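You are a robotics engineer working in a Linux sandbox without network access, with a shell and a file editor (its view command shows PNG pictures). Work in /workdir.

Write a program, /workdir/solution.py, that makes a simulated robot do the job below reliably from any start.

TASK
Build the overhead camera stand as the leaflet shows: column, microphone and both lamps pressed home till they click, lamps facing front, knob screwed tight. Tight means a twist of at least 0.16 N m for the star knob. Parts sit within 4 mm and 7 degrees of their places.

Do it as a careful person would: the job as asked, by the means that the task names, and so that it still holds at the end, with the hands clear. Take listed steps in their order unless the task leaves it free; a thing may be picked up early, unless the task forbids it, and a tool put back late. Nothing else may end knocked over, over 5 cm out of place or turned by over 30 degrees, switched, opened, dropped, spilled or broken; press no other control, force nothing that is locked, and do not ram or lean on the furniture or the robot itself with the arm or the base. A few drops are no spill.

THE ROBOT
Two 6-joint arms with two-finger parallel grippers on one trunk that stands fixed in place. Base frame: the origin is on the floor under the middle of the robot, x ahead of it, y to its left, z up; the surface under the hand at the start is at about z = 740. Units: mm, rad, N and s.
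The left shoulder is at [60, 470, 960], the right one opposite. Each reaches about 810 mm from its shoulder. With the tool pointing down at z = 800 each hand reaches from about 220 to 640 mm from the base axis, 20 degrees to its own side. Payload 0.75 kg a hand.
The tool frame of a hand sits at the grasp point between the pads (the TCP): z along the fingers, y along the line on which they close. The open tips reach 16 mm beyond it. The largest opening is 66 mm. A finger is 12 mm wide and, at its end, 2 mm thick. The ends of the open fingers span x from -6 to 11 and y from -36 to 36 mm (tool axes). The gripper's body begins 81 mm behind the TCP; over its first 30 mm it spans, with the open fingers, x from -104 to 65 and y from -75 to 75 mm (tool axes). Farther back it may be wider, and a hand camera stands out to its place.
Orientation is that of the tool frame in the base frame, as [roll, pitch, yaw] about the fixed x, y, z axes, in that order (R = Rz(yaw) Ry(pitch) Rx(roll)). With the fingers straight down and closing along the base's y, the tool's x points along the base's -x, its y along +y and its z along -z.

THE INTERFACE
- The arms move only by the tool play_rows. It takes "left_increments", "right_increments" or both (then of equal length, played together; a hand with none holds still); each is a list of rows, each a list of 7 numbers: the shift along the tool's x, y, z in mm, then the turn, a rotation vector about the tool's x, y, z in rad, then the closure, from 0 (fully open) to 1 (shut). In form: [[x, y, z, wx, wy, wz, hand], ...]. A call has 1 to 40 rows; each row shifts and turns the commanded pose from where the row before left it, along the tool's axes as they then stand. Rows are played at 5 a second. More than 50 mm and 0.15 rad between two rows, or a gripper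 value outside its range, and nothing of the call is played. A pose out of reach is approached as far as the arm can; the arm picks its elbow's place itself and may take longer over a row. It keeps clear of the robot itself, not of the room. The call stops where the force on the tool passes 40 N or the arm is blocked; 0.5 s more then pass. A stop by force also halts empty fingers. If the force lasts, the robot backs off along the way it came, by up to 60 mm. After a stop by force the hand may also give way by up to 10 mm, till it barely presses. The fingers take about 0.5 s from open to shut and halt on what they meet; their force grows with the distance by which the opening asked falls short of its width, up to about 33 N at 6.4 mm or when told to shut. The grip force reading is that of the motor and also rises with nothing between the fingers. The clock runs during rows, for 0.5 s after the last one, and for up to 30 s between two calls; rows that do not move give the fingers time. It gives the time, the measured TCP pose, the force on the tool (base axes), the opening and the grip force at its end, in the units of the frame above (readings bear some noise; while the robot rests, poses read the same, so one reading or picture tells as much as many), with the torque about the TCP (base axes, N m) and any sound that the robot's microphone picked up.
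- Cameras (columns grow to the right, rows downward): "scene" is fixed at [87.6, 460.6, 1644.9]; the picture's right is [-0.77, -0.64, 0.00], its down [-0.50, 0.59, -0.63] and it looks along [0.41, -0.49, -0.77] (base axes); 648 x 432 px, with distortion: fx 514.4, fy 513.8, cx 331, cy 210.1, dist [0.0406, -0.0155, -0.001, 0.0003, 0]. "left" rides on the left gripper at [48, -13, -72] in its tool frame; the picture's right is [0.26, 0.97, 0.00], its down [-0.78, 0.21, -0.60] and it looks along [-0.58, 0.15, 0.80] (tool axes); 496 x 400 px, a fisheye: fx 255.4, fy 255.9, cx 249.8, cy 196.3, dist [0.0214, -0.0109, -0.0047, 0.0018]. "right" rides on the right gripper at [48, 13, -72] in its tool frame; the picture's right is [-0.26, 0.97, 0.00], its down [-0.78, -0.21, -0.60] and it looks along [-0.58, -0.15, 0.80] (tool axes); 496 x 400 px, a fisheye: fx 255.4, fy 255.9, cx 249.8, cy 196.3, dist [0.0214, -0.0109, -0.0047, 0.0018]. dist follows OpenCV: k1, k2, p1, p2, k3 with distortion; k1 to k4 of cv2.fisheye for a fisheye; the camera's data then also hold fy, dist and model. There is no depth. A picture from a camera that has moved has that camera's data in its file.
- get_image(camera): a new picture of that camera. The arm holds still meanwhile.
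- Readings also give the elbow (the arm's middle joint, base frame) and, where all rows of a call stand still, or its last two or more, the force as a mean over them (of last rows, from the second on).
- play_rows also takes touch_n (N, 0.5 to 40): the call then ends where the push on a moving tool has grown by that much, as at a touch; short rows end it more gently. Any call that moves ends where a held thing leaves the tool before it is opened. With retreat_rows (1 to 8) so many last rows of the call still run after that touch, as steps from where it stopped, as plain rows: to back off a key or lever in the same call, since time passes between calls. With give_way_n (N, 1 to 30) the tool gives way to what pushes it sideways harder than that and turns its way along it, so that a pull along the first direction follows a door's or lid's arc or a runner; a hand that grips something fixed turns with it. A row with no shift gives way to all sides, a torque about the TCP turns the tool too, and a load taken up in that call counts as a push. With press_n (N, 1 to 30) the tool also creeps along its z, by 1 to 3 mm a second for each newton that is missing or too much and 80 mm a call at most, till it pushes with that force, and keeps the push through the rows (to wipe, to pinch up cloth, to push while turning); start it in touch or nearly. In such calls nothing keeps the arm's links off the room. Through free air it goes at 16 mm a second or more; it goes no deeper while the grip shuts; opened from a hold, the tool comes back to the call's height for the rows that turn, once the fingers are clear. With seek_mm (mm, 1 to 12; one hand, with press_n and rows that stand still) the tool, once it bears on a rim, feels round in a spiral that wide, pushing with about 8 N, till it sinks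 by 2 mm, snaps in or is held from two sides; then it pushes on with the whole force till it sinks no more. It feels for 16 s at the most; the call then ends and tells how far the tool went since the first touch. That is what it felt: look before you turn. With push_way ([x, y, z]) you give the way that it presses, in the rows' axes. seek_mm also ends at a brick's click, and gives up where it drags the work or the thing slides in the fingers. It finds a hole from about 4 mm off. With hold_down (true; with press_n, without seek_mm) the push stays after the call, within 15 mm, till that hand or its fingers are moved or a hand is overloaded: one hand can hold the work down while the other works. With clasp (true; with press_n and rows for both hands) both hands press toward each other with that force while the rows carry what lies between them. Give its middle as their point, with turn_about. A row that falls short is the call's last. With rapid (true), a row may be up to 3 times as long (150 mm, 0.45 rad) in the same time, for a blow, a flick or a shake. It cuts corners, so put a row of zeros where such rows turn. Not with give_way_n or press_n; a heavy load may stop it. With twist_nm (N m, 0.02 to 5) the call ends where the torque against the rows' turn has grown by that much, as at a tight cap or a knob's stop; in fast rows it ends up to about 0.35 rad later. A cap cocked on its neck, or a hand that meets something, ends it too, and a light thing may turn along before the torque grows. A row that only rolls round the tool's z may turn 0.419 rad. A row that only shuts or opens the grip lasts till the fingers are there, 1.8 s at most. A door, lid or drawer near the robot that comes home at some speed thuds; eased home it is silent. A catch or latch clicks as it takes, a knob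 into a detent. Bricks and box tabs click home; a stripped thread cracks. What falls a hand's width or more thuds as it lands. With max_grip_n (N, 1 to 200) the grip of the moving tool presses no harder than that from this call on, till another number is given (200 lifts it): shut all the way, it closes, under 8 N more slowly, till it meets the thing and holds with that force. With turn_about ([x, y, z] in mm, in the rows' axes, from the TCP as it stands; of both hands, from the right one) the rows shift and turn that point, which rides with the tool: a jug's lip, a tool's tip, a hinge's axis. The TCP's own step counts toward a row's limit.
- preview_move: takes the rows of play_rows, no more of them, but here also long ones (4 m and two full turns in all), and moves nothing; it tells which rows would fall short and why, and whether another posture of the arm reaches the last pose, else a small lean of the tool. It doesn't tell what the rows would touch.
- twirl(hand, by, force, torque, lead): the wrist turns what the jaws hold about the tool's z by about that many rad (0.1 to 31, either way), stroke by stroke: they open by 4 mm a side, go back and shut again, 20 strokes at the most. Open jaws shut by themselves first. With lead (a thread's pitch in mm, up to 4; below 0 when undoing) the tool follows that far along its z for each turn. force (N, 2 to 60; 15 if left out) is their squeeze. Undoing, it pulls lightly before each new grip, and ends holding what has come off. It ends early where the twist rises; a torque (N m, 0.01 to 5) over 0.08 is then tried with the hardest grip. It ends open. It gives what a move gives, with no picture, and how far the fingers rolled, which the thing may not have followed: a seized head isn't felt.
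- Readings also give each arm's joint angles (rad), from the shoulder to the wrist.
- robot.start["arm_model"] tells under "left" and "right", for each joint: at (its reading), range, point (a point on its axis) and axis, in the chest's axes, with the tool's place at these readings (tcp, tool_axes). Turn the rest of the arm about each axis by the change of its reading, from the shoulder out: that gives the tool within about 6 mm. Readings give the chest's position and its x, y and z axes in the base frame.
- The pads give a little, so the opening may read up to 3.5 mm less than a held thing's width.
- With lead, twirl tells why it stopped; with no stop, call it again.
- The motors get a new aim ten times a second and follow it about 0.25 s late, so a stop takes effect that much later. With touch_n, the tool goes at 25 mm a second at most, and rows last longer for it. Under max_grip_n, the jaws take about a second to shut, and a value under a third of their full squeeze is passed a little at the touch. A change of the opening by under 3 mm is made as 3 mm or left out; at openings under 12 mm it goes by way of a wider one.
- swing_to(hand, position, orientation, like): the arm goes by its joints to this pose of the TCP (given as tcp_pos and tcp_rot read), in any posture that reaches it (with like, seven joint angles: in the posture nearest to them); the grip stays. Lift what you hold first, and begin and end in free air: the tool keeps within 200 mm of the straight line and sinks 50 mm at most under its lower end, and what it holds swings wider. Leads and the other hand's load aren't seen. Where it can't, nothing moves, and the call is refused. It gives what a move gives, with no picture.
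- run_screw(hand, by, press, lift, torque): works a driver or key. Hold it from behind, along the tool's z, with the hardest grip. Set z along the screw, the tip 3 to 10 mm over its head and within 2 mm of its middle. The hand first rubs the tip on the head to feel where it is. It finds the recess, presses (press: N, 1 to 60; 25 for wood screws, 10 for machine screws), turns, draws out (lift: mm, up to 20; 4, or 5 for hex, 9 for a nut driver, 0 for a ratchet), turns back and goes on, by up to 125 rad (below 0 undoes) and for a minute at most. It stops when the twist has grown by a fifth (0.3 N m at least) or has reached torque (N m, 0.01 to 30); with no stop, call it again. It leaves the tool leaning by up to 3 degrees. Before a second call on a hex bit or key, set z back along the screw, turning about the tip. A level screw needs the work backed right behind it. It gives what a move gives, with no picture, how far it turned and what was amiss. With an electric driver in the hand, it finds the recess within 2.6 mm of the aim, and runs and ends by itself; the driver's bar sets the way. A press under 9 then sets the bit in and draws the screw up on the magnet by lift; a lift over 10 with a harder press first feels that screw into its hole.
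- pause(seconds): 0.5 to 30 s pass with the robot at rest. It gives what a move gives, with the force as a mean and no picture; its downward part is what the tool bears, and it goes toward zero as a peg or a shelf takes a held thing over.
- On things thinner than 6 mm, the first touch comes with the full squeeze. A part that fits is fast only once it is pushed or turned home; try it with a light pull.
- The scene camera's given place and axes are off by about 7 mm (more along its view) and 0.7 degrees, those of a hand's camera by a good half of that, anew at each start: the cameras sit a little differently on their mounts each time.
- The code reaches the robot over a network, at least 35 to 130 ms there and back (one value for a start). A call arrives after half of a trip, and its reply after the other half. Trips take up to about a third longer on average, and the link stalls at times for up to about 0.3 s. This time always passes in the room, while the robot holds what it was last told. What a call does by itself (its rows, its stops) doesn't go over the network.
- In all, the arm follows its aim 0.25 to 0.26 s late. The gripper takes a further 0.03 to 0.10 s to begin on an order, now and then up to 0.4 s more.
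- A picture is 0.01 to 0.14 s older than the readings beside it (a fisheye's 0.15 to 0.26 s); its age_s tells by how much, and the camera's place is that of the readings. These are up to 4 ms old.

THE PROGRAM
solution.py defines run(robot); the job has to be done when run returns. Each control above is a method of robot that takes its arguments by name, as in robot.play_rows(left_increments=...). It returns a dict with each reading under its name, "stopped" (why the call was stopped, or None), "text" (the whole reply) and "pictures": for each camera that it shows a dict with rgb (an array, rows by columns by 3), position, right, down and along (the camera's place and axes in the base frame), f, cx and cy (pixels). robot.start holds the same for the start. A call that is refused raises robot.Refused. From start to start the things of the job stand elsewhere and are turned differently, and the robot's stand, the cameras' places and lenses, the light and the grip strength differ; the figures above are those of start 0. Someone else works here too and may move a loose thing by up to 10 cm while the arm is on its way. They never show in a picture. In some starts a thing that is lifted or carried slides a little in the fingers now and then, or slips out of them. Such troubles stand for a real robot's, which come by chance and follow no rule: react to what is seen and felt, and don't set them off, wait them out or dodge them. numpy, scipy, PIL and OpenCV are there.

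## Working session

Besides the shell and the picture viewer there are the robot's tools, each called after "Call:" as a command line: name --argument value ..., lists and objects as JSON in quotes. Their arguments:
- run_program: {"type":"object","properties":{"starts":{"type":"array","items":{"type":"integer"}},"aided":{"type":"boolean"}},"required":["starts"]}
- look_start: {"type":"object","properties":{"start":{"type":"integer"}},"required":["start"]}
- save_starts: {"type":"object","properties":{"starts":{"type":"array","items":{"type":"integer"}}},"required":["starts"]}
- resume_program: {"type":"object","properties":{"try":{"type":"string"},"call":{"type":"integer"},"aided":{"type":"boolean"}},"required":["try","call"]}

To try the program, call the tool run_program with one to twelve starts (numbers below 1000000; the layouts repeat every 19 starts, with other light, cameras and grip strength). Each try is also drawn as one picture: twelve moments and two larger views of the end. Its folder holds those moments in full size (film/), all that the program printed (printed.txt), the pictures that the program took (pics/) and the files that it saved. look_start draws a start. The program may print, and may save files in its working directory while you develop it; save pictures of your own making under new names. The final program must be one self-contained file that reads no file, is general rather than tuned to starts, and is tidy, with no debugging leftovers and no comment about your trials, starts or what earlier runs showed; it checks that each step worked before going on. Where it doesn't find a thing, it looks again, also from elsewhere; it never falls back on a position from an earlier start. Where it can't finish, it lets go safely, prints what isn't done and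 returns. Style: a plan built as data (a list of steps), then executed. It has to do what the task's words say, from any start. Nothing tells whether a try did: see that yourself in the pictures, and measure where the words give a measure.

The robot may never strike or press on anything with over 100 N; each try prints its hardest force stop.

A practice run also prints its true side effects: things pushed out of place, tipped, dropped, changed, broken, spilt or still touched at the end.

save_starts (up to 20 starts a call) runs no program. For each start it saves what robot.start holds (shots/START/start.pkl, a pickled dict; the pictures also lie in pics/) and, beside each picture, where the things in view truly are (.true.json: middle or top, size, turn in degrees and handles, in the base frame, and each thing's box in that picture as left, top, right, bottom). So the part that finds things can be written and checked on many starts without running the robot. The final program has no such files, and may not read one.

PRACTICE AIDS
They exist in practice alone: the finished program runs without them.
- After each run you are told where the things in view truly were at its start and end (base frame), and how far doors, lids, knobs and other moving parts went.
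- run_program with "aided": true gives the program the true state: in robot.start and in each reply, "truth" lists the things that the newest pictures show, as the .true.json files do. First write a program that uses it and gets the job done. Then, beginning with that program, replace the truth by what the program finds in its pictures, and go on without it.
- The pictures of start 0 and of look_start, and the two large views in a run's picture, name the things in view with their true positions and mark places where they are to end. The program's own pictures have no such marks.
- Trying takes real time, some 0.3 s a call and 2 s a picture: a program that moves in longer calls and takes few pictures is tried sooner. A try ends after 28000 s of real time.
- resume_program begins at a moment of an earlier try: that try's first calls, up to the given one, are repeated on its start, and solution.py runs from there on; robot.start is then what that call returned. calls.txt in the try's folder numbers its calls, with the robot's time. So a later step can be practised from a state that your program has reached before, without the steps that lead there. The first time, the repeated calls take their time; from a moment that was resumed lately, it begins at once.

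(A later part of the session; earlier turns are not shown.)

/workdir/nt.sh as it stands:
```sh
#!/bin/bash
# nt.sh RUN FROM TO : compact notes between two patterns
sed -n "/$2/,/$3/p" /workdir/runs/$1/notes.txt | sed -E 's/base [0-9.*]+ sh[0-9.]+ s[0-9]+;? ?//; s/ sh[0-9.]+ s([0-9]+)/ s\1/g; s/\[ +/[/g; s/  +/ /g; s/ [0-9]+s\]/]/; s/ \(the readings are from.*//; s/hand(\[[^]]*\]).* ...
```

Call:
run_program --starts '[43,44,45,46,47,48,49,50,51,52,53,54]' --aided true

```text
start 43: the program ran to its end; ended at 1280 s after 566 calls; force stops 0; side effects: none; picture: runs/017_start43/film.png
truly, at the start (base frame, mm): camera stand base middle [479.0, -48.0, 766.0], turned -92.0 degrees; battery pack middle [513.0, -431.0, 777.0], turned 66.0 degrees; short spacer middle [548.0, 164.0, 769.0], turned -91.0 degrees; lamp bar middle [469.0, 235.0, 779.0], turned -91.0 degrees; long spacer middle [549.0, 234.0, 778.0], turned -91.0 degrees; camera boom middle [421.0, -190.0, 781.0], turned -90.0 degrees; counterweight middle [507.0, -317.0, 770.0], turned -178.0 degrees; small camera middle [340.0, -330.0, 766.0], turned -90.0 degrees; square column middle [550.0, 304.0, 824.0], turned -91.0 degrees; little lamp middle [389.0, 281.0, 776.0], turned -91.0 degrees; little lamp middle [388.0, 191.0, 776.0], turned -91.0 degrees; star knob middle [410.0, -270.0, 771.0], turned -90.0 degrees; microphone middle [435.0, -331.0, 768.0], turned -73.0 degrees; boom parts board middle [415.0, -270.0, 753.0], turned -90.0 degrees; column parts board middle [464.0, 235.0, 753.0], turned -91.0 degrees; leaflet middle [735.0, -283.0, 873.0], turned -82.0 degrees
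truly, at the end (base frame, mm): camera stand base middle [331.0, -34.0, 766.0], turned -93.0 degrees; battery pack middle [283.0, -79.0, 795.0], turned 86.0 degrees; lamp bar middle [351.0, -35.0, 827.0], turned -94.0 degrees; long spacer middle [351.0, -35.0, 860.0], turned 176.0 degrees; camera boom middle [321.0, -33.0, 895.0], turned -94.0 degrees; counterweight middle [409.0, -39.0, 905.0], turned -152.0 degrees; small camera middle [239.0, -26.0, 892.0], turned -94.0 degrees; square column middle [351.0, -35.0, 838.0], turned 176.0 degrees; little lamp middle [356.0, 43.0, 844.0], turned -95.0 degrees; little lamp middle [346.0, -112.0, 844.0], turned -93.0 degrees; star knob middle [351.0, -35.0, 920.0], turned -72.0 degrees; microphone middle [295.0, -31.0, 914.0], turned 139.0 degrees; boom parts board middle [414.0, -271.0, 753.0], turned -90.0 degrees; blue drape middle [615.0, 563.0, 758.0], its own corners [[581.0, 576.0, 741.0], [516.0, 503.0, 759.0], [674.0, 551.0, 741.0], [635.0, 647.0, 741.0]], 28% lying open; column parts board middle [464.0, 235.0, 753.0], turned -91.0 degrees
Trouble: right lamp the right lamp could not be taken
Trouble: camera the camera slipped out
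All is done.

start 44: the program ran to its end; ended at 893 s after 460 calls; force stops 0; side effects: none; picture: runs/017_start44/film.png
truly, at the start (base frame, mm): camera stand base middle [523.0, -67.0, 766.0], turned -95.0 degrees; battery pack middle [481.0, -488.0, 777.0], turned -2.0 degrees; short spacer middle [563.0, 121.0, 769.0], turned -102.0 degrees; lamp bar middle [498.0, 206.0, 779.0], turned -102.0 degrees; long spacer middle [577.0, 190.0, 778.0], turned -102.0 degrees; camera boom middle [471.0, -240.0, 781.0], turned -90.0 degrees; counterweight middle [564.0, -473.0, 752.0], turned 131.0 degrees; small camera middle [390.0, -380.0, 766.0], turned -90.0 degrees; square column middle [591.0, 258.0, 824.0], turned -102.0 degrees; little lamp middle [429.0, 266.0, 776.0], turned -102.0 degrees; little lamp middle [411.0, 178.0, 776.0], turned -102.0 degrees; star knob middle [460.0, -320.0, 771.0], turned -90.0 degrees; microphone middle [483.0, -387.0, 768.0], turned 115.0 degrees; boom parts board middle [465.0, -320.0, 753.0], turned -90.0 degrees; leaflet middle [777.0, -312.0, 873.0], turned -90.0 degrees; column parts board middle [493.0, 207.0, 753.0], turned -102.0 degrees
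truly, at the end (base frame, mm): camera stand base middle [337.0, -40.0, 766.0], turned -88.0 degrees; battery pack middle [293.0, -89.0, 795.0], turned 92.0 degrees; short spacer middle [357.0, -39.0, 803.0], turned -177.0 degrees; lamp bar middle [357.0, -39.0, 827.0], turned -88.0 degrees; long spacer middle [358.0, -39.0, 860.0], turned -179.0 degrees; camera boom middle [329.0, -40.0, 895.0], turned -88.0 degrees; counterweight middle [418.0, -37.0, 904.0], turned -141.0 degrees; small camera middle [246.0, -43.0, 893.0], turned -88.0 degrees; square column middle [357.0, -39.0, 839.0], turned -178.0 degrees; little lamp middle [355.0, 39.0, 844.0], turned -88.0 degrees; little lamp middle [360.0, -117.0, 844.0], turned -88.0 degrees; star knob middle [358.0, -39.0, 921.0], turned -51.0 degrees; microphone middle [303.0, -41.0, 915.0], turned -162.0 degrees; boom parts board middle [464.0, -320.0, 753.0], turned -90.0 degrees; blue drape middle [665.0, 513.0, 758.0], its own corners [[631.0, 526.0, 741.0], [566.0, 453.0, 759.0], [724.0, 501.0, 741.0], [685.0, 597.0, 741.0]], 28% lying open; column parts board middle [493.0, 207.0, 753.0], turned -102.0 degrees
All is done.

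start 45: the program ran to its end; ended at 946 s after 460 calls; force stops 0; side effects: none; picture: runs/017_start45/film.png
truly, at the start (base frame, mm): camera stand base middle [470.0, -139.0, 766.0], turned -83.0 degrees; battery pack middle [500.0, -440.0, 781.0], turned -90.0 degrees; short spacer middle [536.0, 65.0, 769.0], turned -93.0 degrees; lamp bar middle [460.0, 139.0, 779.0], turned -93.0 degrees; long spacer middle [540.0, 135.0, 778.0], turned -93.0 degrees; camera boom middle [421.0, -290.0, 781.0], turned -90.0 degrees; counterweight middle [484.0, -528.0, 757.0], turned 159.0 degrees; small camera middle [340.0, -430.0, 766.0], turned -90.0 degrees; square column middle [543.0, 205.0, 824.0], turned -93.0 degrees; little lamp middle [382.0, 187.0, 776.0], turned -93.0 degrees; little lamp middle [378.0, 97.0, 776.0], turned -93.0 degrees; star knob middle [410.0, -370.0, 771.0], turned -90.0 degrees; microphone middle [419.0, -417.0, 768.0], turned -27.0 degrees; column parts board middle [455.0, 139.0, 753.0], turned -93.0 degrees; boom parts board middle [415.0, -370.0, 753.0], turned -90.0 degrees
truly, at the end (base frame, mm): camera stand base middle [307.0, -109.0, 766.0], turned -81.0 degrees; battery pack middle [270.0, -164.0, 795.0], turned -83.0 degrees; short spacer middle [327.0, -106.0, 803.0], turned -172.0 degrees; lamp bar middle [327.0, -106.0, 827.0], turned -82.0 degrees; long spacer middle [327.0, -107.0, 860.0], turned -172.0 degrees; camera boom middle [298.0, -111.0, 895.0], turned -82.0 degrees; counterweight middle [386.0, -98.0, 905.0], turned 2.0 degrees; small camera middle [217.0, -124.0, 892.0], turned -82.0 degrees; square column middle [327.0, -106.0, 838.0], turned -172.0 degrees; little lamp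 middle [315.0, -29.0, 844.0], turned -82.0 degrees; little lamp middle [338.0, -183.0, 844.0], turned -81.0 degrees; star knob middle [327.0, -106.0, 920.0], turned -75.0 degrees; microphone middle [272.0, -115.0, 914.0], turned 145.0 degrees; boom parts board middle [414.0, -370.0, 753.0], turned -90.0 degrees
All is done.

start 46: the program ran to its end; ended at 946 s after 462 calls; force stops 0; side effects: none; picture: runs/017_start46/film.png
truly, at the start (base frame, mm): camera stand base middle [476.0, 24.0, 766.0], turned -101.0 degrees; battery pack middle [500.0, -290.0, 781.0], turned -90.0 degrees; short spacer middle [535.0, 440.0, 751.0], turned -1.0 degrees; lamp bar middle [461.0, 277.0, 779.0], turned -87.0 degrees; long spacer middle [541.0, 280.0, 778.0], turned -87.0 degrees; camera boom middle [421.0, -140.0, 781.0], turned -90.0 degrees; counterweight middle [358.0, -371.0, 757.0], turned 180.0 degrees; small camera middle [340.0, -280.0, 766.0], turned -90.0 degrees; square column middle [538.0, 350.0, 824.0], turned -87.0 degrees; little lamp middle [379.0, 318.0, 776.0], turned -87.0 degrees; little lamp middle [383.0, 228.0, 776.0], turned -87.0 degrees; star knob middle [410.0, -220.0, 771.0], turned -90.0 degrees; microphone middle [406.0, -283.0, 768.0], turned -139.0 degrees; boom parts board middle [415.0, -220.0, 753.0], turned -90.0 degrees; column parts board middle [456.0, 276.0, 753.0], turned -87.0 degrees
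truly, at the end (base frame, mm): camera stand base middle [345.0, 40.0, 766.0], turned -97.0 degrees; battery pack middle [294.0, -2.0, 795.0], turned -96.0 degrees; lamp bar middle [364.0, 38.0, 827.0], turned -97.0 degrees; long spacer middle [365.0, 37.0, 860.0], turned -97.0 degrees; camera boom middle [336.0, 41.0, 895.0], turned -98.0 degrees; counterweight middle [424.0, 29.0, 904.0], turned -29.0 degrees; small camera middle [254.0, 52.0, 893.0], turned -98.0 degrees; little lamp middle [374.0, 115.0, 844.0], turned -96.0 degrees; little lamp middle [355.0, -40.0, 844.0], turned -97.0 degrees; star knob middle [365.0, 38.0, 920.0], turned -83.0 degrees; microphone middle [310.0, 45.0, 915.0], turned -117.0 degrees; column parts board middle [456.0, 276.0, 753.0], turned -87.0 degrees; boom parts board middle [414.0, -220.0, 753.0], turned -90.0 degrees; blue drape middle [615.0, 613.0, 758.0], its own corners [[581.0, 626.0, 741.0], [516.0, 553.0, 759.0], [674.0, 601.0, 741.0], [635.0, 697.0, 741.0]], 28% lying open
All is done.

start 47: the program ran to its end; ended at 1061 s after 473 calls; force stops 0; side effects: none; picture: runs/017_start47/film.png
truly, at the start (base frame, mm): camera stand base middle [443.0, -30.0, 766.0], turned -106.0 degrees; battery pack middle [500.0, -340.0, 781.0], turned -90.0 degrees; short spacer middle [532.0, 185.0, 769.0], turned -81.0 degrees; lamp bar middle [441.0, 241.0, 779.0], turned -81.0 degrees; long spacer middle [520.0, 254.0, 778.0], turned -81.0 degrees; camera boom middle [421.0, -190.0, 781.0], turned -90.0 degrees; counterweight middle [319.0, -412.0, 760.0], turned -55.0 degrees; small camera middle [340.0, -330.0, 766.0], turned -90.0 degrees; square column middle [509.0, 323.0, 824.0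], turned -81.0 degrees; little lamp middle [355.0, 272.0, 776.0], turned -81.0 degrees; little lamp middle [370.0, 184.0, 776.0], turned -81.0 degrees; star knob middle [410.0, -270.0, 771.0], turned -90.0 degrees; microphone middle [436.0, -327.0, 768.0], turned -159.0 degrees; boom parts board middle [415.0, -270.0, 753.0], turned -90.0 degrees; leaflet middle [690.0, -227.0, 873.0], turned -90.0 degrees; column parts board middle [436.0, 240.0, 753.0], turned -81.0 degrees
truly, at the end (base frame, mm): camera stand base middle [347.0, -15.0, 766.0], turned -94.0 degrees; battery pack middle [299.0, -60.0, 795.0], turned -94.0 degrees; short spacer middle [366.0, -16.0, 803.0], turned -94.0 degrees; lamp bar middle [367.0, -16.0, 827.0], turned -94.0 degrees; long spacer middle [520.0, 254.0, 778.0], turned -81.0 degrees; camera boom middle [421.0, -190.0, 781.0], turned -90.0 degrees; counterweight middle [319.0, -412.0, 760.0], turned -55.0 degrees; small camera middle [340.0, -330.0, 766.0], turned -90.0 degrees; square column middle [367.0, -17.0, 838.0], turned 176.0 degrees; little lamp middle [372.0, 62.0, 844.0], turned -93.0 degrees; little lamp middle [544.0, -1.0, 754.0], turned -141.0 degrees; star knob middle [410.0, -270.0, 771.0], turned -90.0 degrees; microphone middle [436.0, -327.0, 768.0], turned -159.0 degrees; boom parts board middle [415.0, -270.0, 753.0], turned -90.0 degrees; column parts board middle [436.0, 240.0, 753.0], turned -80.0 degrees; blue drape middle [615.0, 563.0, 758.0], its own corners [[581.0, 576.0, 741.0], [516.0, 503.0, 759.0], [674.0, 551.0, 741.0], [635.0, 647.0, 741.0]], 28% lying open
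Trouble: right lamp the right lamp has left its seat
Trouble: right lamp the right lamp would not go in
Trouble: right lamp the right lamp slipped out
Trouble: right lamp the right lamp cannot be gripped
Trouble: right lamp the right lamp cannot be gripped
Not done: press the right lamp, fit the long spacer, fit the boom, fit the knob, tighten the knob, fit the counterweight, fit the microphone, press the microphone, fit the camera

start 48: the program ran to its end; ended at 942 s after 472 calls; force stops 0; side effects: none; picture: runs/017_start48/film.png
truly, at the start (base frame, mm): camera stand base middle [548.0, -13.0, 766.0], turned -107.0 degrees; battery pack middle [620.0, -436.0, 777.0], turned 171.0 degrees; lamp bar middle [570.0, 282.0, 779.0], turned -92.0 degrees; long spacer middle [650.0, 279.0, 778.0], turned -92.0 degrees; camera boom middle [509.0, -189.0, 781.0], turned -90.0 degrees; counterweight middle [343.0, -376.0, 757.0], turned 88.0 degrees; small camera middle [427.0, -329.0, 766.0], turned -90.0 degrees; square column middle [653.0, 349.0, 824.0], turned -92.0 degrees; little lamp middle [492.0, 331.0, 776.0], turned -92.0 degrees; little lamp middle [488.0, 241.0, 776.0], turned -92.0 degrees; star knob middle [498.0, -269.0, 771.0], turned -90.0 degrees; microphone middle [515.0, -333.0, 768.0], turned 163.0 degrees; boom parts board middle [503.0, -269.0, 753.0], turned -90.0 degrees
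truly, at the end (base frame, mm): camera stand base middle [379.0, 50.0, 766.0], turned -90.0 degrees; battery pack middle [334.0, 1.0, 795.0], turned -90.0 degrees; short spacer middle [399.0, 50.0, 803.0], turned -180.0 degrees; lamp bar middle [399.0, 50.0, 827.0], turned -90.0 degrees; long spacer middle [399.0, 50.0, 860.0], turned -180.0 degrees; camera boom middle [370.0, 49.0, 895.0], turned -90.0 degrees; counterweight middle [459.0, 49.0, 904.0], turned -101.0 degrees; small camera middle [288.0, 49.0, 893.0], turned -90.0 degrees; little lamp middle [399.0, 128.0, 844.0], turned -90.0 degrees; little lamp middle [399.0, -28.0, 844.0], turned -90.0 degrees; star knob middle [399.0, 50.0, 920.0], turned -99.0 degrees; microphone middle [344.0, 49.0, 914.0], turned 124.0 degrees; boom parts board middle [503.0, -269.0, 753.0], turned -90.0 degrees; column parts board middle [565.0, 283.0, 753.0], turned -92.0 degrees
All is done.

start 49: the program ran to its end; ended at 883 s after 453 calls; force stops 1, the hardest at 40 N; side effects: none; picture: runs/017_start49/film.png
truly, at the start (base frame, mm): camera stand base middle [478.0, 73.0, 766.0], turned -102.0 degrees; battery pack middle [414.0, -337.0, 777.0], turned 6.0 degrees; short spacer middle [543.0, 314.0, 769.0], turned -82.0 degrees; lamp bar middle [454.0, 372.0, 779.0], turned -82.0 degrees; long spacer middle [533.0, 383.0, 778.0], turned -82.0 degrees; camera boom middle [421.0, -90.0, 781.0], turned -90.0 degrees; counterweight middle [342.0, -313.0, 760.0], turned 123.0 degrees; small camera middle [340.0, -230.0, 766.0], turned -90.0 degrees; square column middle [523.0, 452.0, 824.0], turned -82.0 degrees; little lamp middle [369.0, 405.0, 776.0], turned -82.0 degrees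; little lamp middle [381.0, 316.0, 776.0], turned -82.0 degrees; star knob middle [410.0, -170.0, 771.0], turned -90.0 degrees; microphone middle [420.0, -245.0, 781.0], turned -90.0 degrees; boom parts board middle [415.0, -170.0, 753.0], turned -90.0 degrees; leaflet middle [677.0, -263.0, 873.0], turned -95.0 degrees; column parts board middle [449.0, 371.0, 753.0], turned -82.0 degrees
truly, at the end (base frame, mm): camera stand base middle [315.0, 73.0, 766.0], turned -95.0 degrees; battery pack middle [267.0, 29.0, 795.0], turned 85.0 degrees; lamp bar middle [335.0, 71.0, 827.0], turned -95.0 degrees; long spacer middle [336.0, 71.0, 860.0], turned 175.0 degrees; camera boom middle [306.0, 73.0, 894.0], turned -95.0 degrees; counterweight middle [394.0, 65.0, 905.0], turned -74.0 degrees; small camera middle [224.0, 81.0, 891.0], turned -94.0 degrees; little lamp middle [342.0, 149.0, 844.0], turned -94.0 degrees; little lamp middle [329.0, -7.0, 844.0], turned -94.0 degrees; star knob middle [335.0, 71.0, 920.0], turned -90.0 degrees; microphone middle [280.0, 76.0, 914.0], turned -68.0 degrees; column parts board middle [449.0, 371.0, 753.0], turned -82.0 degrees; blue drape middle [615.0, 663.0, 758.0], its own corners [[581.0, 676.0, 741.0], [516.0, 603.0, 759.0], [674.0, 651.0, 741.0], [635.0, 747.0, 741.0]], 28% lying open; boom parts board middle [413.0, -170.0, 753.0], turned -90.0 degrees
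All is done.

start 50: the program ran to its end; ended at 904 s after 452 calls; force stops 0; side effects: none; picture: runs/017_start50/film.png
truly, at the start (base frame, mm): camera stand base middle [478.0, 91.0, 766.0], turned -81.0 degrees; battery pack middle [500.0, -240.0, 781.0], turned -90.0 degrees; short spacer middle [515.0, 297.0, 769.0], turned -85.0 degrees; lamp bar middle [430.0, 360.0, 779.0], turned -85.0 degrees; long spacer middle [509.0, 367.0, 778.0], turned -85.0 degrees; camera boom middle [421.0, -90.0, 781.0], turned -90.0 degrees; counterweight middle [459.0, -339.0, 752.0], turned -123.0 degrees; small camera middle [340.0, -230.0, 766.0], turned -90.0 degrees; square column middle [503.0, 437.0, 824.0], turned -85.0 degrees; little lamp middle [346.0, 398.0, 776.0], turned -85.0 degrees; little lamp middle [354.0, 308.0, 776.0], turned -85.0 degrees; star knob middle [410.0, -170.0, 771.0], turned -90.0 degrees; microphone middle [436.0, -248.0, 768.0], turned -84.0 degrees; column parts board middle [425.0, 360.0, 753.0], turned -85.0 degrees; boom parts board middle [415.0, -170.0, 753.0], turned -90.0 degrees
truly, at the end (base frame, mm): camera stand base middle [319.0, 68.0, 766.0], turned -89.0 degrees; battery pack middle [274.0, 20.0, 795.0], turned -90.0 degrees; lamp bar middle [339.0, 69.0, 827.0], turned -90.0 degrees; camera boom middle [310.0, 69.0, 895.0], turned -91.0 degrees; counterweight middle [399.0, 67.0, 904.0], turned -140.0 degrees; small camera middle [227.0, 71.0, 893.0], turned -91.0 degrees; little lamp middle [339.0, 147.0, 844.0], turned -89.0 degrees; little lamp middle [339.0, -9.0, 844.0], turned -90.0 degrees; star knob middle [339.0, 69.0, 920.0], turned -98.0 degrees; microphone middle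 [284.0, 69.0, 914.0], turned -71.0 degrees; column parts board middle [424.0, 360.0, 753.0], turned -85.0 degrees; blue drape middle [615.0, 663.0, 758.0], its own corners [[581.0, 676.0, 741.0], [516.0, 603.0, 759.0], [674.0, 651.0, 741.0], [635.0, 747.0, 741.0]], 28% lying open; boom parts board middle [414.0, -170.0, 753.0], turned -90.0 degrees
All is done.

start 51: the program ran to its end; ended at 883 s after 455 calls; force stops 0; side effects: none; picture: runs/017_start51/film.png
truly, at the start (base frame, mm): camera stand base middle [467.0, 69.0, 766.0], turned -83.0 degrees; battery pack middle [453.0, -338.0, 777.0], turned -122.0 degrees; short spacer middle [525.0, 289.0, 769.0], turned -98.0 degrees; lamp bar middle [455.0, 369.0, 779.0], turned -98.0 degrees; long spacer middle [535.0, 358.0, 778.0], turned -98.0 degrees; camera boom middle [421.0, -90.0, 781.0], turned -90.0 degrees; counterweight middle [350.0, -327.0, 752.0], turned -150.0 degrees; small camera middle [340.0, -230.0, 766.0], turned -90.0 degrees; square column middle [544.0, 427.0, 824.0], turned -98.0 degrees; little lamp middle [382.0, 424.0, 776.0], turned -98.0 degrees; little lamp middle [370.0, 335.0, 776.0], turned -98.0 degrees; star knob middle [410.0, -170.0, 771.0], turned -90.0 degrees; microphone middle [438.0, -214.0, 768.0], turned -4.0 degrees; column parts board middle [450.0, 369.0, 753.0], turned -98.0 degrees; boom parts board middle [415.0, -170.0, 753.0], turned -90.0 degrees
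truly, at the end (base frame, mm): camera stand base middle [295.0, 63.0, 766.0], turned -91.0 degrees; battery pack middle [249.0, 16.0, 795.0], turned -91.0 degrees; short spacer middle [315.0, 63.0, 803.0], turned 179.0 degrees; lamp bar middle [315.0, 63.0, 827.0], turned -91.0 degrees; long spacer middle [316.0, 63.0, 860.0], turned 179.0 degrees; camera boom middle [286.0, 63.0, 895.0], turned -90.0 degrees; counterweight middle [375.0, 62.0, 904.0], turned -160.0 degrees; small camera middle [204.0, 63.0, 893.0], turned -91.0 degrees; little lamp middle [316.0, 141.0, 844.0], turned -91.0 degrees; little lamp middle [314.0, -15.0, 844.0], turned -91.0 degrees; star knob middle [315.0, 63.0, 920.0], turned -86.0 degrees; microphone middle [260.0, 63.0, 914.0], turned -101.0 degrees; column parts board middle [450.0, 369.0, 753.0], turned -98.0 degrees; blue drape middle [615.0, 663.0, 758.0], its own corners [[581.0, 676.0, 741.0], [516.0, 603.0, 759.0], [674.0, 651.0, 741.0], [635.0, 747.0, 741.0]], 28% lying open; boom parts board middle [415.0, -170.0, 753.0], turned -90.0 degrees
All is done.

start 52: the program ran to its end; ended at 1039 s after 517 calls; force stops 0; side effects: none; picture: runs/017_start52/film.png
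truly, at the start (base frame, mm): camera stand base middle [550.0, -35.0, 766.0], turned -95.0 degrees; battery pack middle [615.0, -437.0, 777.0], turned -51.0 degrees; short spacer middle [642.0, 189.0, 769.0], turned -92.0 degrees; lamp bar middle [563.0, 261.0, 779.0], turned -92.0 degrees; long spacer middle [643.0, 259.0, 778.0], turned -92.0 degrees; camera boom middle [521.0, -190.0, 781.0], turned -90.0 degrees; counterweight middle [603.0, -282.0, 770.0], turned -104.0 degrees; small camera middle [440.0, -330.0, 766.0], turned -90.0 degrees; square column middle [645.0, 329.0, 824.0], turned -92.0 degrees; little lamp middle [485.0, 308.0, 776.0], turned -92.0 degrees; little lamp middle [482.0, 218.0, 776.0], turned -92.0 degrees; star knob middle [510.0, -270.0, 771.0], turned -90.0 degrees; microphone middle [524.0, -333.0, 768.0], turned 178.0 degrees; boom parts board middle [515.0, -270.0, 753.0], turned -90.0 degrees; column parts board middle [558.0, 261.0, 753.0], turned -92.0 degrees; leaflet middle [767.0, -304.0, 873.0], turned -90.0 degrees
truly, at the end (base frame, mm): camera stand base middle [388.0, 44.0, 766.0], turned -91.0 degrees; battery pack middle [342.0, -3.0, 795.0], turned 90.0 degrees; lamp bar middle [408.0, 44.0, 827.0], turned -91.0 degrees; long spacer middle [408.0, 44.0, 860.0], turned 179.0 degrees; camera boom middle [379.0, 45.0, 895.0], turned -91.0 degrees; counterweight middle [468.0, 42.0, 905.0], turned -67.0 degrees; small camera middle [296.0, 46.0, 892.0], turned -91.0 degrees; little lamp middle [409.0, 122.0, 844.0], turned -91.0 degrees; little lamp middle [407.0, -34.0, 844.0], turned -90.0 degrees; star knob middle [408.0, 44.0, 920.0], turned -85.0 degrees; microphone middle [353.0, 45.0, 914.0], turned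 -59.0 degrees; boom parts board middle [515.0, -270.0, 753.0], turned -90.0 degrees; column parts board middle [559.0, 262.0, 753.0], turned -91.0 degrees
All is done.

start 53: the program ran to its end; ended at 974 s after 483 calls; force stops 0; side effects: none; picture: runs/017_start53/film.png
truly, at the start (base frame, mm): camera stand base middle [528.0, -15.0, 766.0], turned -97.0 degrees; battery pack middle [550.0, -340.0, 781.0], turned -90.0 degrees; short spacer middle [586.0, 185.0, 769.0], turned -86.0 degrees; lamp bar middle [501.0, 250.0, 779.0], turned -86.0 degrees; long spacer middle [581.0, 255.0, 778.0], turned -86.0 degrees; camera boom middle [471.0, -190.0, 781.0], turned -90.0 degrees; counterweight middle [445.0, -439.0, 752.0], turned -15.0 degrees; small camera middle [390.0, -330.0, 766.0], turned -90.0 degrees; square column middle [577.0, 325.0, 824.0], turned -86.0 degrees; little lamp middle [419.0, 290.0, 776.0], turned -86.0 degrees; little lamp middle [424.0, 200.0, 776.0], turned -86.0 degrees; star knob middle [460.0, -270.0, 771.0], turned -90.0 degrees; microphone middle [470.0, -345.0, 781.0], turned -90.0 degrees; boom parts board middle [465.0, -270.0, 753.0], turned -90.0 degrees; column parts board middle [496.0, 250.0, 753.0], turned -86.0 degrees; leaflet middle [755.0, -318.0, 873.0], turned -100.0 degrees
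truly, at the end (base frame, mm): camera stand base middle [344.0, -38.0, 766.0], turned -91.0 degrees; battery pack middle [298.0, -85.0, 795.0], turned -90.0 degrees; short spacer middle [364.0, -39.0, 803.0], turned 178.0 degrees; lamp bar middle [364.0, -38.0, 827.0], turned -91.0 degrees; long spacer middle [364.0, -39.0, 860.0], turned 178.0 degrees; camera boom middle [335.0, -38.0, 895.0], turned -92.0 degrees; counterweight middle [424.0, -41.0, 905.0], turned 9.0 degrees; small camera middle [252.0, -36.0, 892.0], turned -91.0 degrees; square column middle [364.0, -39.0, 838.0], turned 178.0 degrees; little lamp middle [366.0, 40.0, 844.0], turned -91.0 degrees; little lamp middle [362.0, -116.0, 844.0], turned -92.0 degrees; star knob middle [364.0, -39.0, 920.0], turned -71.0 degrees; microphone middle [309.0, -37.0, 914.0], turned -48.0 degrees; boom parts board middle [464.0, -270.0, 753.0], turned -90.0 degrees; column parts board middle [496.0, 250.0, 753.0], turned -86.0 degrees; blue drape middle [665.0, 563.0, 758.0], its own corners [[631.0, 576.0, 741.0], [566.0, 503.0, 759.0], [724.0, 551.0, 741.0], [685.0, 647.0, 741.0]], 28% lying open
All is done.

start 54: the program ran to its end; ended at 982 s after 482 calls; force stops 0; side effects: none; picture: runs/017_start54/film.png
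truly, at the start (base frame, mm): camera stand base middle [493.0, -111.0, 766.0], turned -97.0 degrees; battery pack middle [307.0, -413.0, 777.0], turned -40.0 degrees; short spacer middle [576.0, 102.0, 769.0], turned -91.0 degrees; lamp bar middle [497.0, 173.0, 779.0], turned -91.0 degrees; long spacer middle [577.0, 172.0, 778.0], turned -91.0 degrees; camera boom middle [471.0, -290.0, 781.0], turned -90.0 degrees; counterweight middle [518.0, -377.0, 770.0], turned -122.0 degrees; small camera middle [390.0, -430.0, 766.0], turned -90.0 degrees; square column middle [578.0, 242.0, 824.0], turned -91.0 degrees; little lamp middle [418.0, 219.0, 776.0], turned -91.0 degrees; little lamp middle [417.0, 129.0, 776.0], turned -91.0 degrees; star knob middle [460.0, -370.0, 771.0], turned -90.0 degrees; microphone middle [462.0, -436.0, 768.0], turned 149.0 degrees; column parts board middle [492.0, 173.0, 753.0], turned -91.0 degrees; boom parts board middle [465.0, -370.0, 753.0], turned -90.0 degrees
truly, at the end (base frame, mm): camera stand base middle [337.0, -62.0, 766.0], turned -88.0 degrees; battery pack middle [293.0, -111.0, 795.0], turned 92.0 degrees; short spacer middle [358.0, -61.0, 803.0], turned -178.0 degrees; lamp bar middle [357.0, -61.0, 827.0], turned -88.0 degrees; long spacer middle [358.0, -62.0, 860.0], turned -179.0 degrees; camera boom middle [328.0, -62.0, 894.0], turned -88.0 degrees; counterweight middle [417.0, -60.0, 906.0], turned -143.0 degrees; small camera middle [246.0, -65.0, 891.0], turned -88.0 degrees; square column middle [357.0, -62.0, 838.0], turned -178.0 degrees; little lamp middle [355.0, 17.0, 844.0], turned -87.0 degrees; little lamp middle [360.0, -139.0, 844.0], turned -88.0 degrees; star knob middle [357.0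, -62.0, 920.0], turned -53.0 degrees; microphone middle [302.0, -63.0, 914.0], turned 173.0 degrees; boom parts board middle [466.0, -370.0, 753.0], turned -90.0 degrees; blue drape middle [665.0, 463.0, 758.0], its own corners [[631.0, 476.0, 741.0], [566.0, 403.0, 759.0], [724.0, 451.0, 741.0], [685.0, 547.0, 741.0]], 28% lying open
All is done.
```

```bash
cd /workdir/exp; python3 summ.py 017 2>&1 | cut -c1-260
```

```text
start43 fit battery@53(66s stir2 err5.4); fit right lamp@208(244s search4 TROUBLE:the right lamp could not be taken ); fit right lamp@269(112s search1); fit camera@522(19s stop1 left1 TROUBLE:the camera slipped out ); fit camera@532(65s search1)
start44 fit short spacer@111(61s stir2); press microphone@425(18s pop1)
start45 fit battery@53(53s stir3); fit microphone@404(50s conf0.47); fit camera@435(43s stand0.5)
start46 fit right lamp@191(61s search1)
start47 fit column@75(54s stir2); press right lamp@214(85s search1 err108.1 NOCLICK TROUBLE:the right lamp has left its seat ); press right lamp@243(406s stir40 err2.1 NOCLICK TROUBLE:the right lamp would not go in ); press right lamp@429(17s stop1 thud1 left1
start48 
start49 press microphone@415(27s stop1)
start50 fit boom@243(64s stir4)
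start51 fit long spacer@221(53s stir2 conf0.48); fit microphone@395(45s conf0.35)
start52 site base@22(144s took5 stop2); fit battery@96(86s stir5 err3.1); fit microphone@456(49s conf0.4)
start53 fit right lamp@205(115s took2); fit knob@307(39s conf0.42)
start54 fit right lamp@196(105s took2); fit counterweight@391(78s search1)
```

```bash
cd /workdir; ./nt.sh 017_start47 'do_fit right lamp' 'zzzz' 170 | head -150
```

```text
[193] == do_fit right lamp cpu 38
[195] look l right lamp 0.93*0.95 s1
[198] look l right lamp 0.91*0.98 s1
[200] took right lamp left cost 2.7 w36 c[0 0 22] open52 lean 32/32 read w35.1 [368.2 184.7 757.6] t0.2 y-80.2
[201] do_fit short [0.7 -1.5 3. ] F [-0.3 0.3 -2.9]
[202] look l right lamp 0.83*0.97 s1 h[1.7 0.2 8.3]
[204] look l stand 0.80; right lamp 0.81*0.97 s1 miss[0.6 -1.7 21.1] t0.3 y-0.4 ERR[0.2 0.3 -0.9] tt1/2 h[1.8 0.2 8.4]; lamp bar 0.82*0.98 s2
[206] look l stand 0.79; right lamp 0.82*0.97 s0 miss[-0.8 -0.3 14.4] t0.3 y0.4 ERR[0.2 0. -0.5] tt2/2 h[1.9 0.2 8.3]; lamp bar 0.80*0.97 s1
[207] work_in short [-0.1 0. -0. ] F [0.6 -2.5 1.1] miss [-0. 0.2 0. ]
[209] look l stand 0.78; right lamp 0.80*0.97 s0 miss[0.1 0.5 0.9] t0.6 y0.1 ERR[0.6 -0.3 -0.6] tt2/1 h[1.9 0.2 8.3]; lamp bar 0.76*0.95 s1
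[214] look l stand 0.77; lamp bar 0.71*0.96 s2
[214] choose right lamp 0.75 at[-0. 0.7 0.3] t0.3 y0.2
[214] == do_press right lamp cpu 42
[217] look r stand 0.58; right lamp NONE miss[0. 0. 1.5] t0.0 y0.0 ERR[21.2 -108.1 89.3] tt90/1
[220] do_press short [-0. -0.8 -0.6] F [0.2 -0.2 1.4]
[221] do_press short [0.2 0.2 -0.5] F [0.5 0.4 1.8]
[222] do_press short [0.1 0.1 -0.8] F [0.2 0.3 2. ]
[223] do_press short [-4.5 -5.5 -14.2] F [2.4 2.7 13.5]
[227] look r stand 0.62; lamp bar 0.80*0.90 s1
[227] choose right lamp 0.0 
[229] look r stand 0.73; lamp bar 0.86*0.99 s1
[229] choose right lamp 0.0 
[231] look r stand 0.68; lamp bar 0.88*0.97 s1
[231] choose right lamp 0.0 
[234] look l stand 0.69; lamp bar 0.89*0.92 s1
[234] SEARCH right lamp
[236] look l stand 0.84
[239] look r stand 0.59
[239] choose right lamp 0.7 [470.9 -81. 739.8] t1.2 y-15.8
[241] look r stand 0.87
[243] look r stand 0.79
[243] choose right lamp 0.53 [470.4 -81.5 741.1] t1.7 y-15.4
[243] TROUBLE the right lamp has left its seat 
[243] == recover cpu 52
[243] == do_press right lamp cpu 52
[245] look r stand 0.89; right lamp 0.82*0.95 s1
[248] look r stand 0.90; right lamp 0.77*0.98 s2
[250] look r stand 0.70; right lamp 0.77*0.93 s1
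[253] look r stand 0.69; right lamp 0.76*0.91 s1
[255] took right lamp right cost 0.5 w36 c[0 0 22] open52 lean 8/10 read w34.8 [470.3 -81.2 740.8] t1.8 y-15.7
[256] do_fit short [0. -0.9 1.5] F [1.6 1.3 -2.7] miss [-21.8 110.7 -54.9]
[257] look r stand 0.75; right lamp 0.70*0.95 s1 h[3.8 -0.3 8.5]
[259] look r stand 0.85; right lamp 0.66*0.95 s0 miss[-0.6 -1.3 20.2] t0.5 y-0.0 ERR[-0. -0.5 0.9] tt90/0 h[3.8 -0.3 8.6]; lamp bar 0.87*0.91 s1
[261] look r stand 0.85; right lamp 0.63*0.94 s0 miss[0.8 -1.2 9.9] t0.3 y-0.0 ERR[-0.7 -0.5 0.6] tt91/0 h[3.8 -0.3 8.6]; lamp bar 0.87*0.87 s0
[262] work_in short [-0.9 -1.3 -6.3] F [-2.4 -1.7 15.7] miss [-1.5 1.1 6.3]
[263] stir short [0.2 0.3 -0. ] F [-0.8 -1.5 13.2] miss [-1.2 0.8 6.3]
[264] stir short [-0. -0.3 -0. ] F [-0.8 -1.7 12.8] miss [-1.3 0.9 6.3]
[266] look r stand 0.83; right lamp 0.64*0.94 s0 miss[-2.2 0.8 8.4] t0.4 y0.5 ERR[0.7 -0.4 0.5] tt90/1 h[3.8 -0.3 8.6]; lamp bar 0.82*0.87 s2
[267] rise short [0.2 -0.5 0.9] F [0.1 1. -2.9] miss [-2.8 0.5 14.5]
[269] look r stand 0.84; right lamp 0.67*0.94 s0 miss[0.4 -1.4 11.6] t0.5 y-0.4 ERR[0.2 -1. 0.8] tt90/0 h[3.9 -0.2 8.5]; lamp bar 0.85*0.89 s2
[270] work_in short [-0.5 -0.1 -7.1] F [-1.9 -1.8 10.7] miss [-0.4 0.7 7.1]
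[271] stir short [0.2 0.2 0. ] F [-0.4 -0.1 13.9] miss [-0.2 0.6 7.1]
[272] stir short [0.8 0.3 0.1] F [-1.6 -1.8 8.7] miss [0.3 -0.3 6.9]
[274] look r stand 0.76; right lamp 0.68*0.92 s0 miss[0.7 1.5 7.2] t2.3 y0.6 ERR[1.5 -0.1 -0.3] tt90/2 h[3. -0.9 9.3]; lamp bar 0.71*0.83 s2
[275] rise short [-0.1 -0. 0.4] F [0.2 -0.1 -2.7] miss [0.6 1.6 13.8]
[277] look r stand 0.84; right lamp 0.68*0.92 s1 miss[3.7 -0.2 12.3] t0.5 y-0.6 ERR[0.7 0.5 0.2] tt89/0 h[2.9 -1. 9.5]; lamp bar 0.85*0.87 s1
[278] work_in short [-1.1 -0.2 -6.1] F [-0.7 -1.5 11.3] miss [2. 1.2 6.1]
[279] stir short [0.2 0.3 0. ] F [-1.3 -2.5 10.5] miss [2.4 1. 6.1]
[280] stir short [0.3 0.6 0.1] F [-1.6 -2.6 9.9] miss [3.2 0.7 6. ]
[282] look r stand 0.82; right lamp 0.71*0.93 s1 miss[2.8 1.1 7.2] t0.4 y-0.5 ERR[1.8 -0.4 -0.6] tt90/2 h[2.8 -1.1 9.6]; lamp bar 0.81*0.84 s2
[283] rise short [0.9 -0.2 0.8] F [-0.3 -0.1 -3.6] miss [2.6 0. 13.4]
[285] look r stand 0.85; right lamp 0.72*0.93 s0 miss[-2.9 1.6 14.2] t0.4 y-0.3 ERR[0.3 0.3 -0.1] tt89/0 h[2.8 -1.1 9.7]; lamp bar 0.85*0.86 s2
[286] work_in short [-0.4 -0.8 -6. ] F [-1.2 -1.2 11.8] miss [-3.4 0.6 6. ]
[287] stir short [0.4 0.4 -0. ] F [-1.4 -1.6 12.8] miss [-2.9 0.1 6. ]
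[288] stir short [0.6 0.4 -0.2] F [-1.7 -3. 11. ] miss [-2.4 -0.5 6.2]
[290] look r stand 0.85; right lamp 0.70*0.94 s0 miss[-2.8 -0.5 7.1] t0.7 y0.1 ERR[1. 0.1 -0.7] tt90/2 h[2.8 -1.1 9.7]; lamp bar 0.83*0.86 s1
[291] rise short [0.4 -0.2 2.1] F [0.1 -0.4 -2.8] miss [-2.9 -1. 12. ]
[293] look r stand 0.85; right lamp 0.68*0.93 s0 miss[1.2 0.8 11.4] t0.4 y-0.2 ERR[1.2 0.6 -1.1] tt90/0 h[2.8 -1.1 9.7]; lamp bar 0.87*0.87 s2
[294] work_in short [-1.1 -0.2 -6.2] F [-1.1 -2.3 11. ] miss [-0.3 3.9 6.2]
[295] stir short [0.1 0.5 0.2] F [-0.9 -1.3 13.9] miss [0.2 3.8 6. ]
[296] stir short [0.2 -0.3 -0.1] F [-1.2 -1.1 13.2] miss [-0.1 3.6 6.1]
[298] look r stand 0.84; right lamp 0.67*0.94 s0 miss[-0.7 3.8 7. ] t0.5 y0.4 ERR[1.6 0.3 -0. ] tt90/2 h[2.8 -1.1 9.7]; lamp bar 0.83*0.84 s2
[299] rise short [-0.2 0.2 3. ] F [-0. -0.1 -3.3] miss [-0.5 4. 11.1]
[301] look r stand 0.83; right lamp 0.69*0.93 s0 miss[1.1 -1.9 11. ] t0.3 y-0.6 ERR[0.1 0.8 -0.6] tt89/0 h[2.8 -1.1 9.7]; lamp bar 0.84*0.86 s2
[302] work_in short [-0.7 0.6 -5.9] F [-3.9 -6.2 10.7] miss [0.3 -1.5 5.9]
[303] stir short [0.3 -0.2 -0.1] F [-0.4 -0.1 14.7] miss [0.1 -1.7 5.9]
[304] stir short [0.2 0.4 0.1] F [0.1 -1.3 12.5] miss [0.6 -1.9 5.9]
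[306] look r stand 0.85; right lamp 0.68*0.93 s0 miss[0.2 -1.9 7.3] t0.3 y0.3 ERR[1.3 0.6 -1. ] tt89/2 h[2.8 -1.2 9.8]; lamp bar 0.86*0.86 s2
[307] rise short [0.8 -0.6 2.2] F [0.1 -0.6 -2.9] miss [-0.4 -2.9 12.1]
[309] look r stand 0.85; right lamp 0.69*0.93 s0 miss[2.8 1.9 12. ] t0.3 y0.1 ERR[0.2 0.3 -0.9] tt89/0 h[2.8 -1.1 9.8]; lamp bar 0.85*0.86 s1
[310] work_in short [-1.2 0.2 -6.3] F [-1.7 -2. 12.7] miss [2.8 4.4 6.3]
[311] stir short [-0.1 0.2 0. ] F [-0.9 -1. 10.3] miss [2.9 4.4 6.3]
[312] stir short [0.5 0.7 0.3] F [-0.7 -0.7 11.3] miss [3.7 4. 6. ]
[314] look r stand 0.86; right lamp 0.68*0.93 s0 miss[3.1 3.9 7.3] t0.3 y0.2 ERR[1.7 0. -0.2] tt89/2 h[2.7 -1.2 9.8]; lamp bar 0.85*0.83 s2
[315] rise short [0.2 0.9 1.9] F [0.4 -0.1 -3.1] miss [4. 3.7 12.4]
[317] look r stand 0.80; right lamp 0.69*0.94 s0 miss[-1.4 -3.1 12.4] t0.5 y-0.3 ERR[0.7 0.8 -0.4] tt89/0 h[2.7 -1.1 9.8]; lamp bar 0.78*0.86 s2
[318] work_in short [-1.1 -0.3 -6.4] F [-3.1 -4. 11.7] miss [-3.8 -1.7 6.3]
[319] stir short [0.4 0.8 0.1] F [-1. -0.8 11.1] miss [-2.8 -2.2 6.2]
[320] stir short [-0. 0. 0.1] F [0.2 -0.3 10.9] miss [-2.9 -2.2 6.1]
[322] look r stand 0.86; right lamp 0.68*0.94 s0 miss[-3.1 -2.5 7.2] t0.1 y-0.2 ERR[1. 0.3 -0.3] tt89/2 h[2.8 -1.2 9.7]; lamp bar 0.86*0.85 s2
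[323] rise short [0.9 0.1 1.1] F [0.1 0.2 -3. ] miss [-3.1 -3.6 13.1]
[325] look r stand 0.85; right lamp 0.67*0.93 s0 miss[3.9 -3.2 10.7] t0.4 y-0.5 ERR[0.9 0.4 -1.3] tt89/0 h[2.7 -1.2 9.8]; lamp bar 0.86*0.89 s2
[326] work_in short [-1.5 0. -6.3] F [-1.1 -2.1 14.8] miss [2.6 -1.2 6.2]
[327] stir short [0.2 0.1 -0. ] F [-0.5 -1.4 10.9] miss [2.7 -1.4 6.3]
[328] stir short [0.6 0.4 0.1] F [-0.3 -0.7 9.6] miss [3.1 -2.1 6.1]
[330] look r stand 0.85; right lamp 0.70*0.93 s0 miss[2.8 -2. 7.3] t0.3 y0.2 ERR[1. 0.3 -0.3] tt89/2 h[2.8 -1.2 9.7]; lamp bar 0.85*0.85 s2
[331] rise short [0.8 0.1 1.2] F [-0.2 -0.3 -3.1] miss [2.8 -2.9 13.1]
[333] look r stand 0.84; right lamp 0.67*0.94 s0 miss[-2.5 2.6 14. ] t0.8 y-0.0 ERR[1.2 0.4 -0.9] tt89/0 h[2.7 -1.2 9.8]; lamp bar 0.85*0.85 s2
[334] work_in short [-0.8 0. -6.4] F [-0.9 -2.2 8.6] miss [-3.3 4.1 6.4]
[335] stir short [0. -0. 0.1] F [0.5 -1. 12. ] miss [-3.4 4.1 6.3]
[336] stir short [0. 0.1 0.1] F [-0.9 -1. 11. ] miss [-3.3 3.9 6.2]
[338] look r stand 0.85; right lamp 0.66*0.94 s1 miss[-3.6 3.9 7.5] t0.3 y0.8 ERR[1. 0.5 -1.1] tt89/2 h[2.8 -1.1 9.6]; lamp bar 0.84*0.84 s2
[341] look r stand 0.81; right lamp 0.70*0.93 s0 miss[1.7 -0.4 17.7] t0.5 y-0.2 ERR[0.2 0.2 -1.4] tt89/0 h[2.7 -1.2 9.7]; lamp bar 0.82*0.87 s2
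[343] look r stand 0.84; right lamp 0.68*0.93 s0 miss[0.1 -0.3 13.5] t0.4 y-0.2 ERR[0.3 0.3 -1.1] tt89/0 h[2.8 -1.1 9.7]; lamp bar 0.86*0.84 s1
[344] work_in short [-0.8 -1.2 -6. ] F [-1.9 -2.1 15.9] miss [-1.5 0.9 6. ]
[345] stir short [0.3 0.2 -0.1] F [-2.3 -4. 7.3] miss [-1.2 0.5 6.1]
[346] stir short [-0.2 0.1 0.1] F [-1.5 -2.2 8.8] miss [-1.1 0.7 6. ]
[348] look r stand 0.84; right lamp 0.69*0.94 s0 miss[-1.4 0.2 7.6] t0.6 y0.3 ERR[1.7 -0. -0.6] tt90/2 h[2.8 -1.2 9.6]; lamp bar 0.83*0.84 s2
[349] rise short [0.2 -0.2 0.4] F [-0.3 -0.1 -2.8] miss [-1.7 -0.1 14.2]
[351] look r stand 0.84; right lamp 0.67*0.93 s0 miss[-0.8 0.1 12.3] t0.5 y-0.3 ERR[0.5 -0.1 -0.4] tt89/0 h[2.8 -1.2 9.6]; lamp bar 0.85*0.83 s2
[352] work_in short [-1.6 -0.9 -6.2] F [-1.4 -2.5 12.4] miss [-1.2 1.7 6.1]
[353] stir short [0.1 0.2 -0. ] F [0.5 1.2 11.7] miss [-1. 1.5 6.2]
[354] stir short [-0.1 0.7 -0.2] F [-3. -4.5 11.4] miss [-0.2 1.4 6.4]
[356] look r stand 0.82; right lamp 0.70*0.94 s0 miss[-0.7 1.1 7.5] t0.6 y0.3 ERR[1.5 -0.1 -0.8] tt89/2 h[2.8 -1.2 9.6]; lamp bar 0.82*0.83 s2
[357] rise short [-0.1 -0.1 1.1] F [0.2 -0.2 -3. ] miss [-0.9 1.1 13.4]
[359] look r stand 0.82; right lamp 0.69*0.94 s0 miss[2. 0.1 11.7] t0.5 y-0.0 ERR[0.2 0.8 -1.2] tt89/0 h[2.7 -1.2 9.7]; lamp bar 0.85*0.86 s2
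[360] work_in short [-2. 0.3 -6.3] F [-1. -2. 12.2] miss [2.5 2.2 6.3]
[361] stir short [0.3 0.3 0.1] F [-0.4 -1. 9.7] miss [2.9 2. 6.3]
[362] stir short [0.3 0.5 0. ] F [-0.7 -0.8 10.1] miss [3.5 1.8 6.2]
[364] look r stand 0.85; right lamp 0.68*0.93 s0 miss[3.2 1.3 7.7] t0.7 y0.1 ERR[1.4 -0.3 -0.8] tt90/2 h[2.8 -1.1 9.6]; lamp bar 0.85*0.81 s2
[365] rise short [0.7 -0. 0.9] F [-0.4 0. -2.9] miss [3.2 0.5 13.8]
[367] look r stand 0.84; right lamp 0.68*0.94 s0 miss[-1.4 2. 14.8] t0.5 y0.1 ERR[1.1 0.6 -1.1] tt89/0 h[2.7 -1.2 9.6]; lamp bar 0.86*0.85 s2
[368] work_in short [-1.1 0.5 -6.5] F [-1.7 -2.1 12.8] miss [-2.5 1.2 6.5]
[369] stir short [0.1 0.2 -0.2] F [-1.1 -1.4 9.6] miss [-2.3 1.1 6.7]
[370] stir short [0.4 0.6 0.3] F [-1.6 -2.2 13. ] miss [-1.5 0.6 6.4]
[372] look r stand 0.86; right lamp 0.69*0.94 s0 miss[-2.1 0.5 8.1] t0.4 y-0.1 ERR[1.2 0.5 -1. ] tt89/1 h[2.7 -1.2 9.6]; lamp bar 0.88*0.85 s1
[373] rise short [-0.3 -0.5 1.5] F [-0.1 0.1 -3. ] miss [-2.7 0.7 13.6]
[375] look r stand 0.85; right lamp 0.68*0.94 s0 miss[0.2 2.2 11.5] t0.5 y-0.1 ERR[0.6 0. -1.2] tt89/0 h[2.7 -1.2 9.7]; lamp bar 0.86*0.85 s1
[376] work_in short [-1.7 -0. -6.2] F [-3.3 -5.5 9.3] miss [-0.4 4.4 6.2]
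[377] stir short [0.3 0.6 -0.1] F [-0.8 -2. 8.3] miss [0.3 4.1 6.3]
[378] stir short [0.1 0.4 0.4] F [-1.7 -2.8 11.8] miss [0.9 3.8 5.9]
[380] look r stand 0.85; right lamp 0.66*0.93 s1 miss[0.7 3.9 7.5] t0.9 y0.2 ERR[2. 0.6 -0.8] tt90/2 h[2.7 -1.2 9.6]; lamp bar 0.84*0.82 s2
[381] rise short [-0.3 0.3 0.5] F [0. 0.2 -2.9] miss [0.9 4.3 14. ]
[383] look r stand 0.85; right lamp 0.67*0.92 s0 miss[0.2 -2.3 12. ] t0.5 y-0.4 ERR[0.2 0.6 -0.8] tt89/0 h[2.7 -1.2 9.6]; lamp bar 0.86*0.85 s2
[384] work_in short [-1.2 -0.2 -6.3] F [-1.9 -2.3 11.8] miss [-0.4 -1.2 6.3]
[385] stir short [-0. -0. 0.1] F [-0.7 -0.9 10.6] miss [-0.5 -1.2 6.2]
[386] stir short [0.4 0.7 0. ] F [-0.8 -0.8 9.6] miss [0.3 -1.7 6.2]
[388] look r stand 0.85; right lamp 0.69*0.93 s0 miss[0.1 -2.1 7.6] t0.7 y-0.3 ERR[2.1 0.7 -0.8] tt89/2 h[2.7 -1.2 9.5]; lamp bar 0.86*0.86 s2
[389] rise short [-0.1 -0.5 1.5] F [-0. 0.2 -2.8] miss [-0.5 -2.1 13.1]
[391] look r stand 0.82; right lamp 0.67*0.93 s0 miss[2.9 2.7 12.1] t0.6 y-0.1 ERR[0.4 0.4 -0.8] tt89/0 h[2.7 -1.2 9.6]; lamp bar 0.85*0.88 s2
[392] work_in short [-0.8 -0.3 -6.2] F [-1. -1.5 9.9] miss [2.4 3.9 6.2]
[393] stir short [0.6 0.5 -0. ] F [-0.5 -1. 8.5] miss [3. 3.3 6.2]
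[394] stir short [0.7 0.8 -0. ] F [-0.7 -1.6 8.5] miss [3.9 2.3 6.3]
[396] look r stand 0.84; right lamp 0.67*0.93 s0 miss[3.4 2.5 7.4] t0.4 y-0.4 ERR[1.8 0.1 -0.2] tt89/2 h[2.7 -1.1 9.5]; lamp bar 0.86*0.83 s2
[397] rise short [-0.2 0.2 1.8] F [-0.3 0. -2.7] miss [3.5 2.7 12.6]
[399] look r stand 0.85; right lamp 0.67*0.93 s0 miss[-4. -1. 13.6] t1.0 y-0.4 ERR[0.5 0. -1.3] tt88/0 h[2.7 -1.2 9.5]; lamp bar 0.84*0.88 s2
[400] work_in short [-0.6 0.6 -6.2] F [-1.6 -3.3 7.1] miss [-2.7 -2.1 6.2]
[401] stir short [0.7 0.5 0.1] F [-0.7 -1.1 9.7] miss [-2. -2.8 6.1]
[402] stir short [0.5 0.3 0.1] F [0.1 0.3 13.8] miss [-1.6 -3.2 6. ]
[404] look r stand 0.87; right lamp 0.69*0.93 s0 miss[-1.9 -3.3 7.5] t0.8 y-0.0 ERR[1. 0.4 -1.1] tt89/2 h[2.7 -1.2 9.4]; lamp bar 0.88*0.89 s2
```

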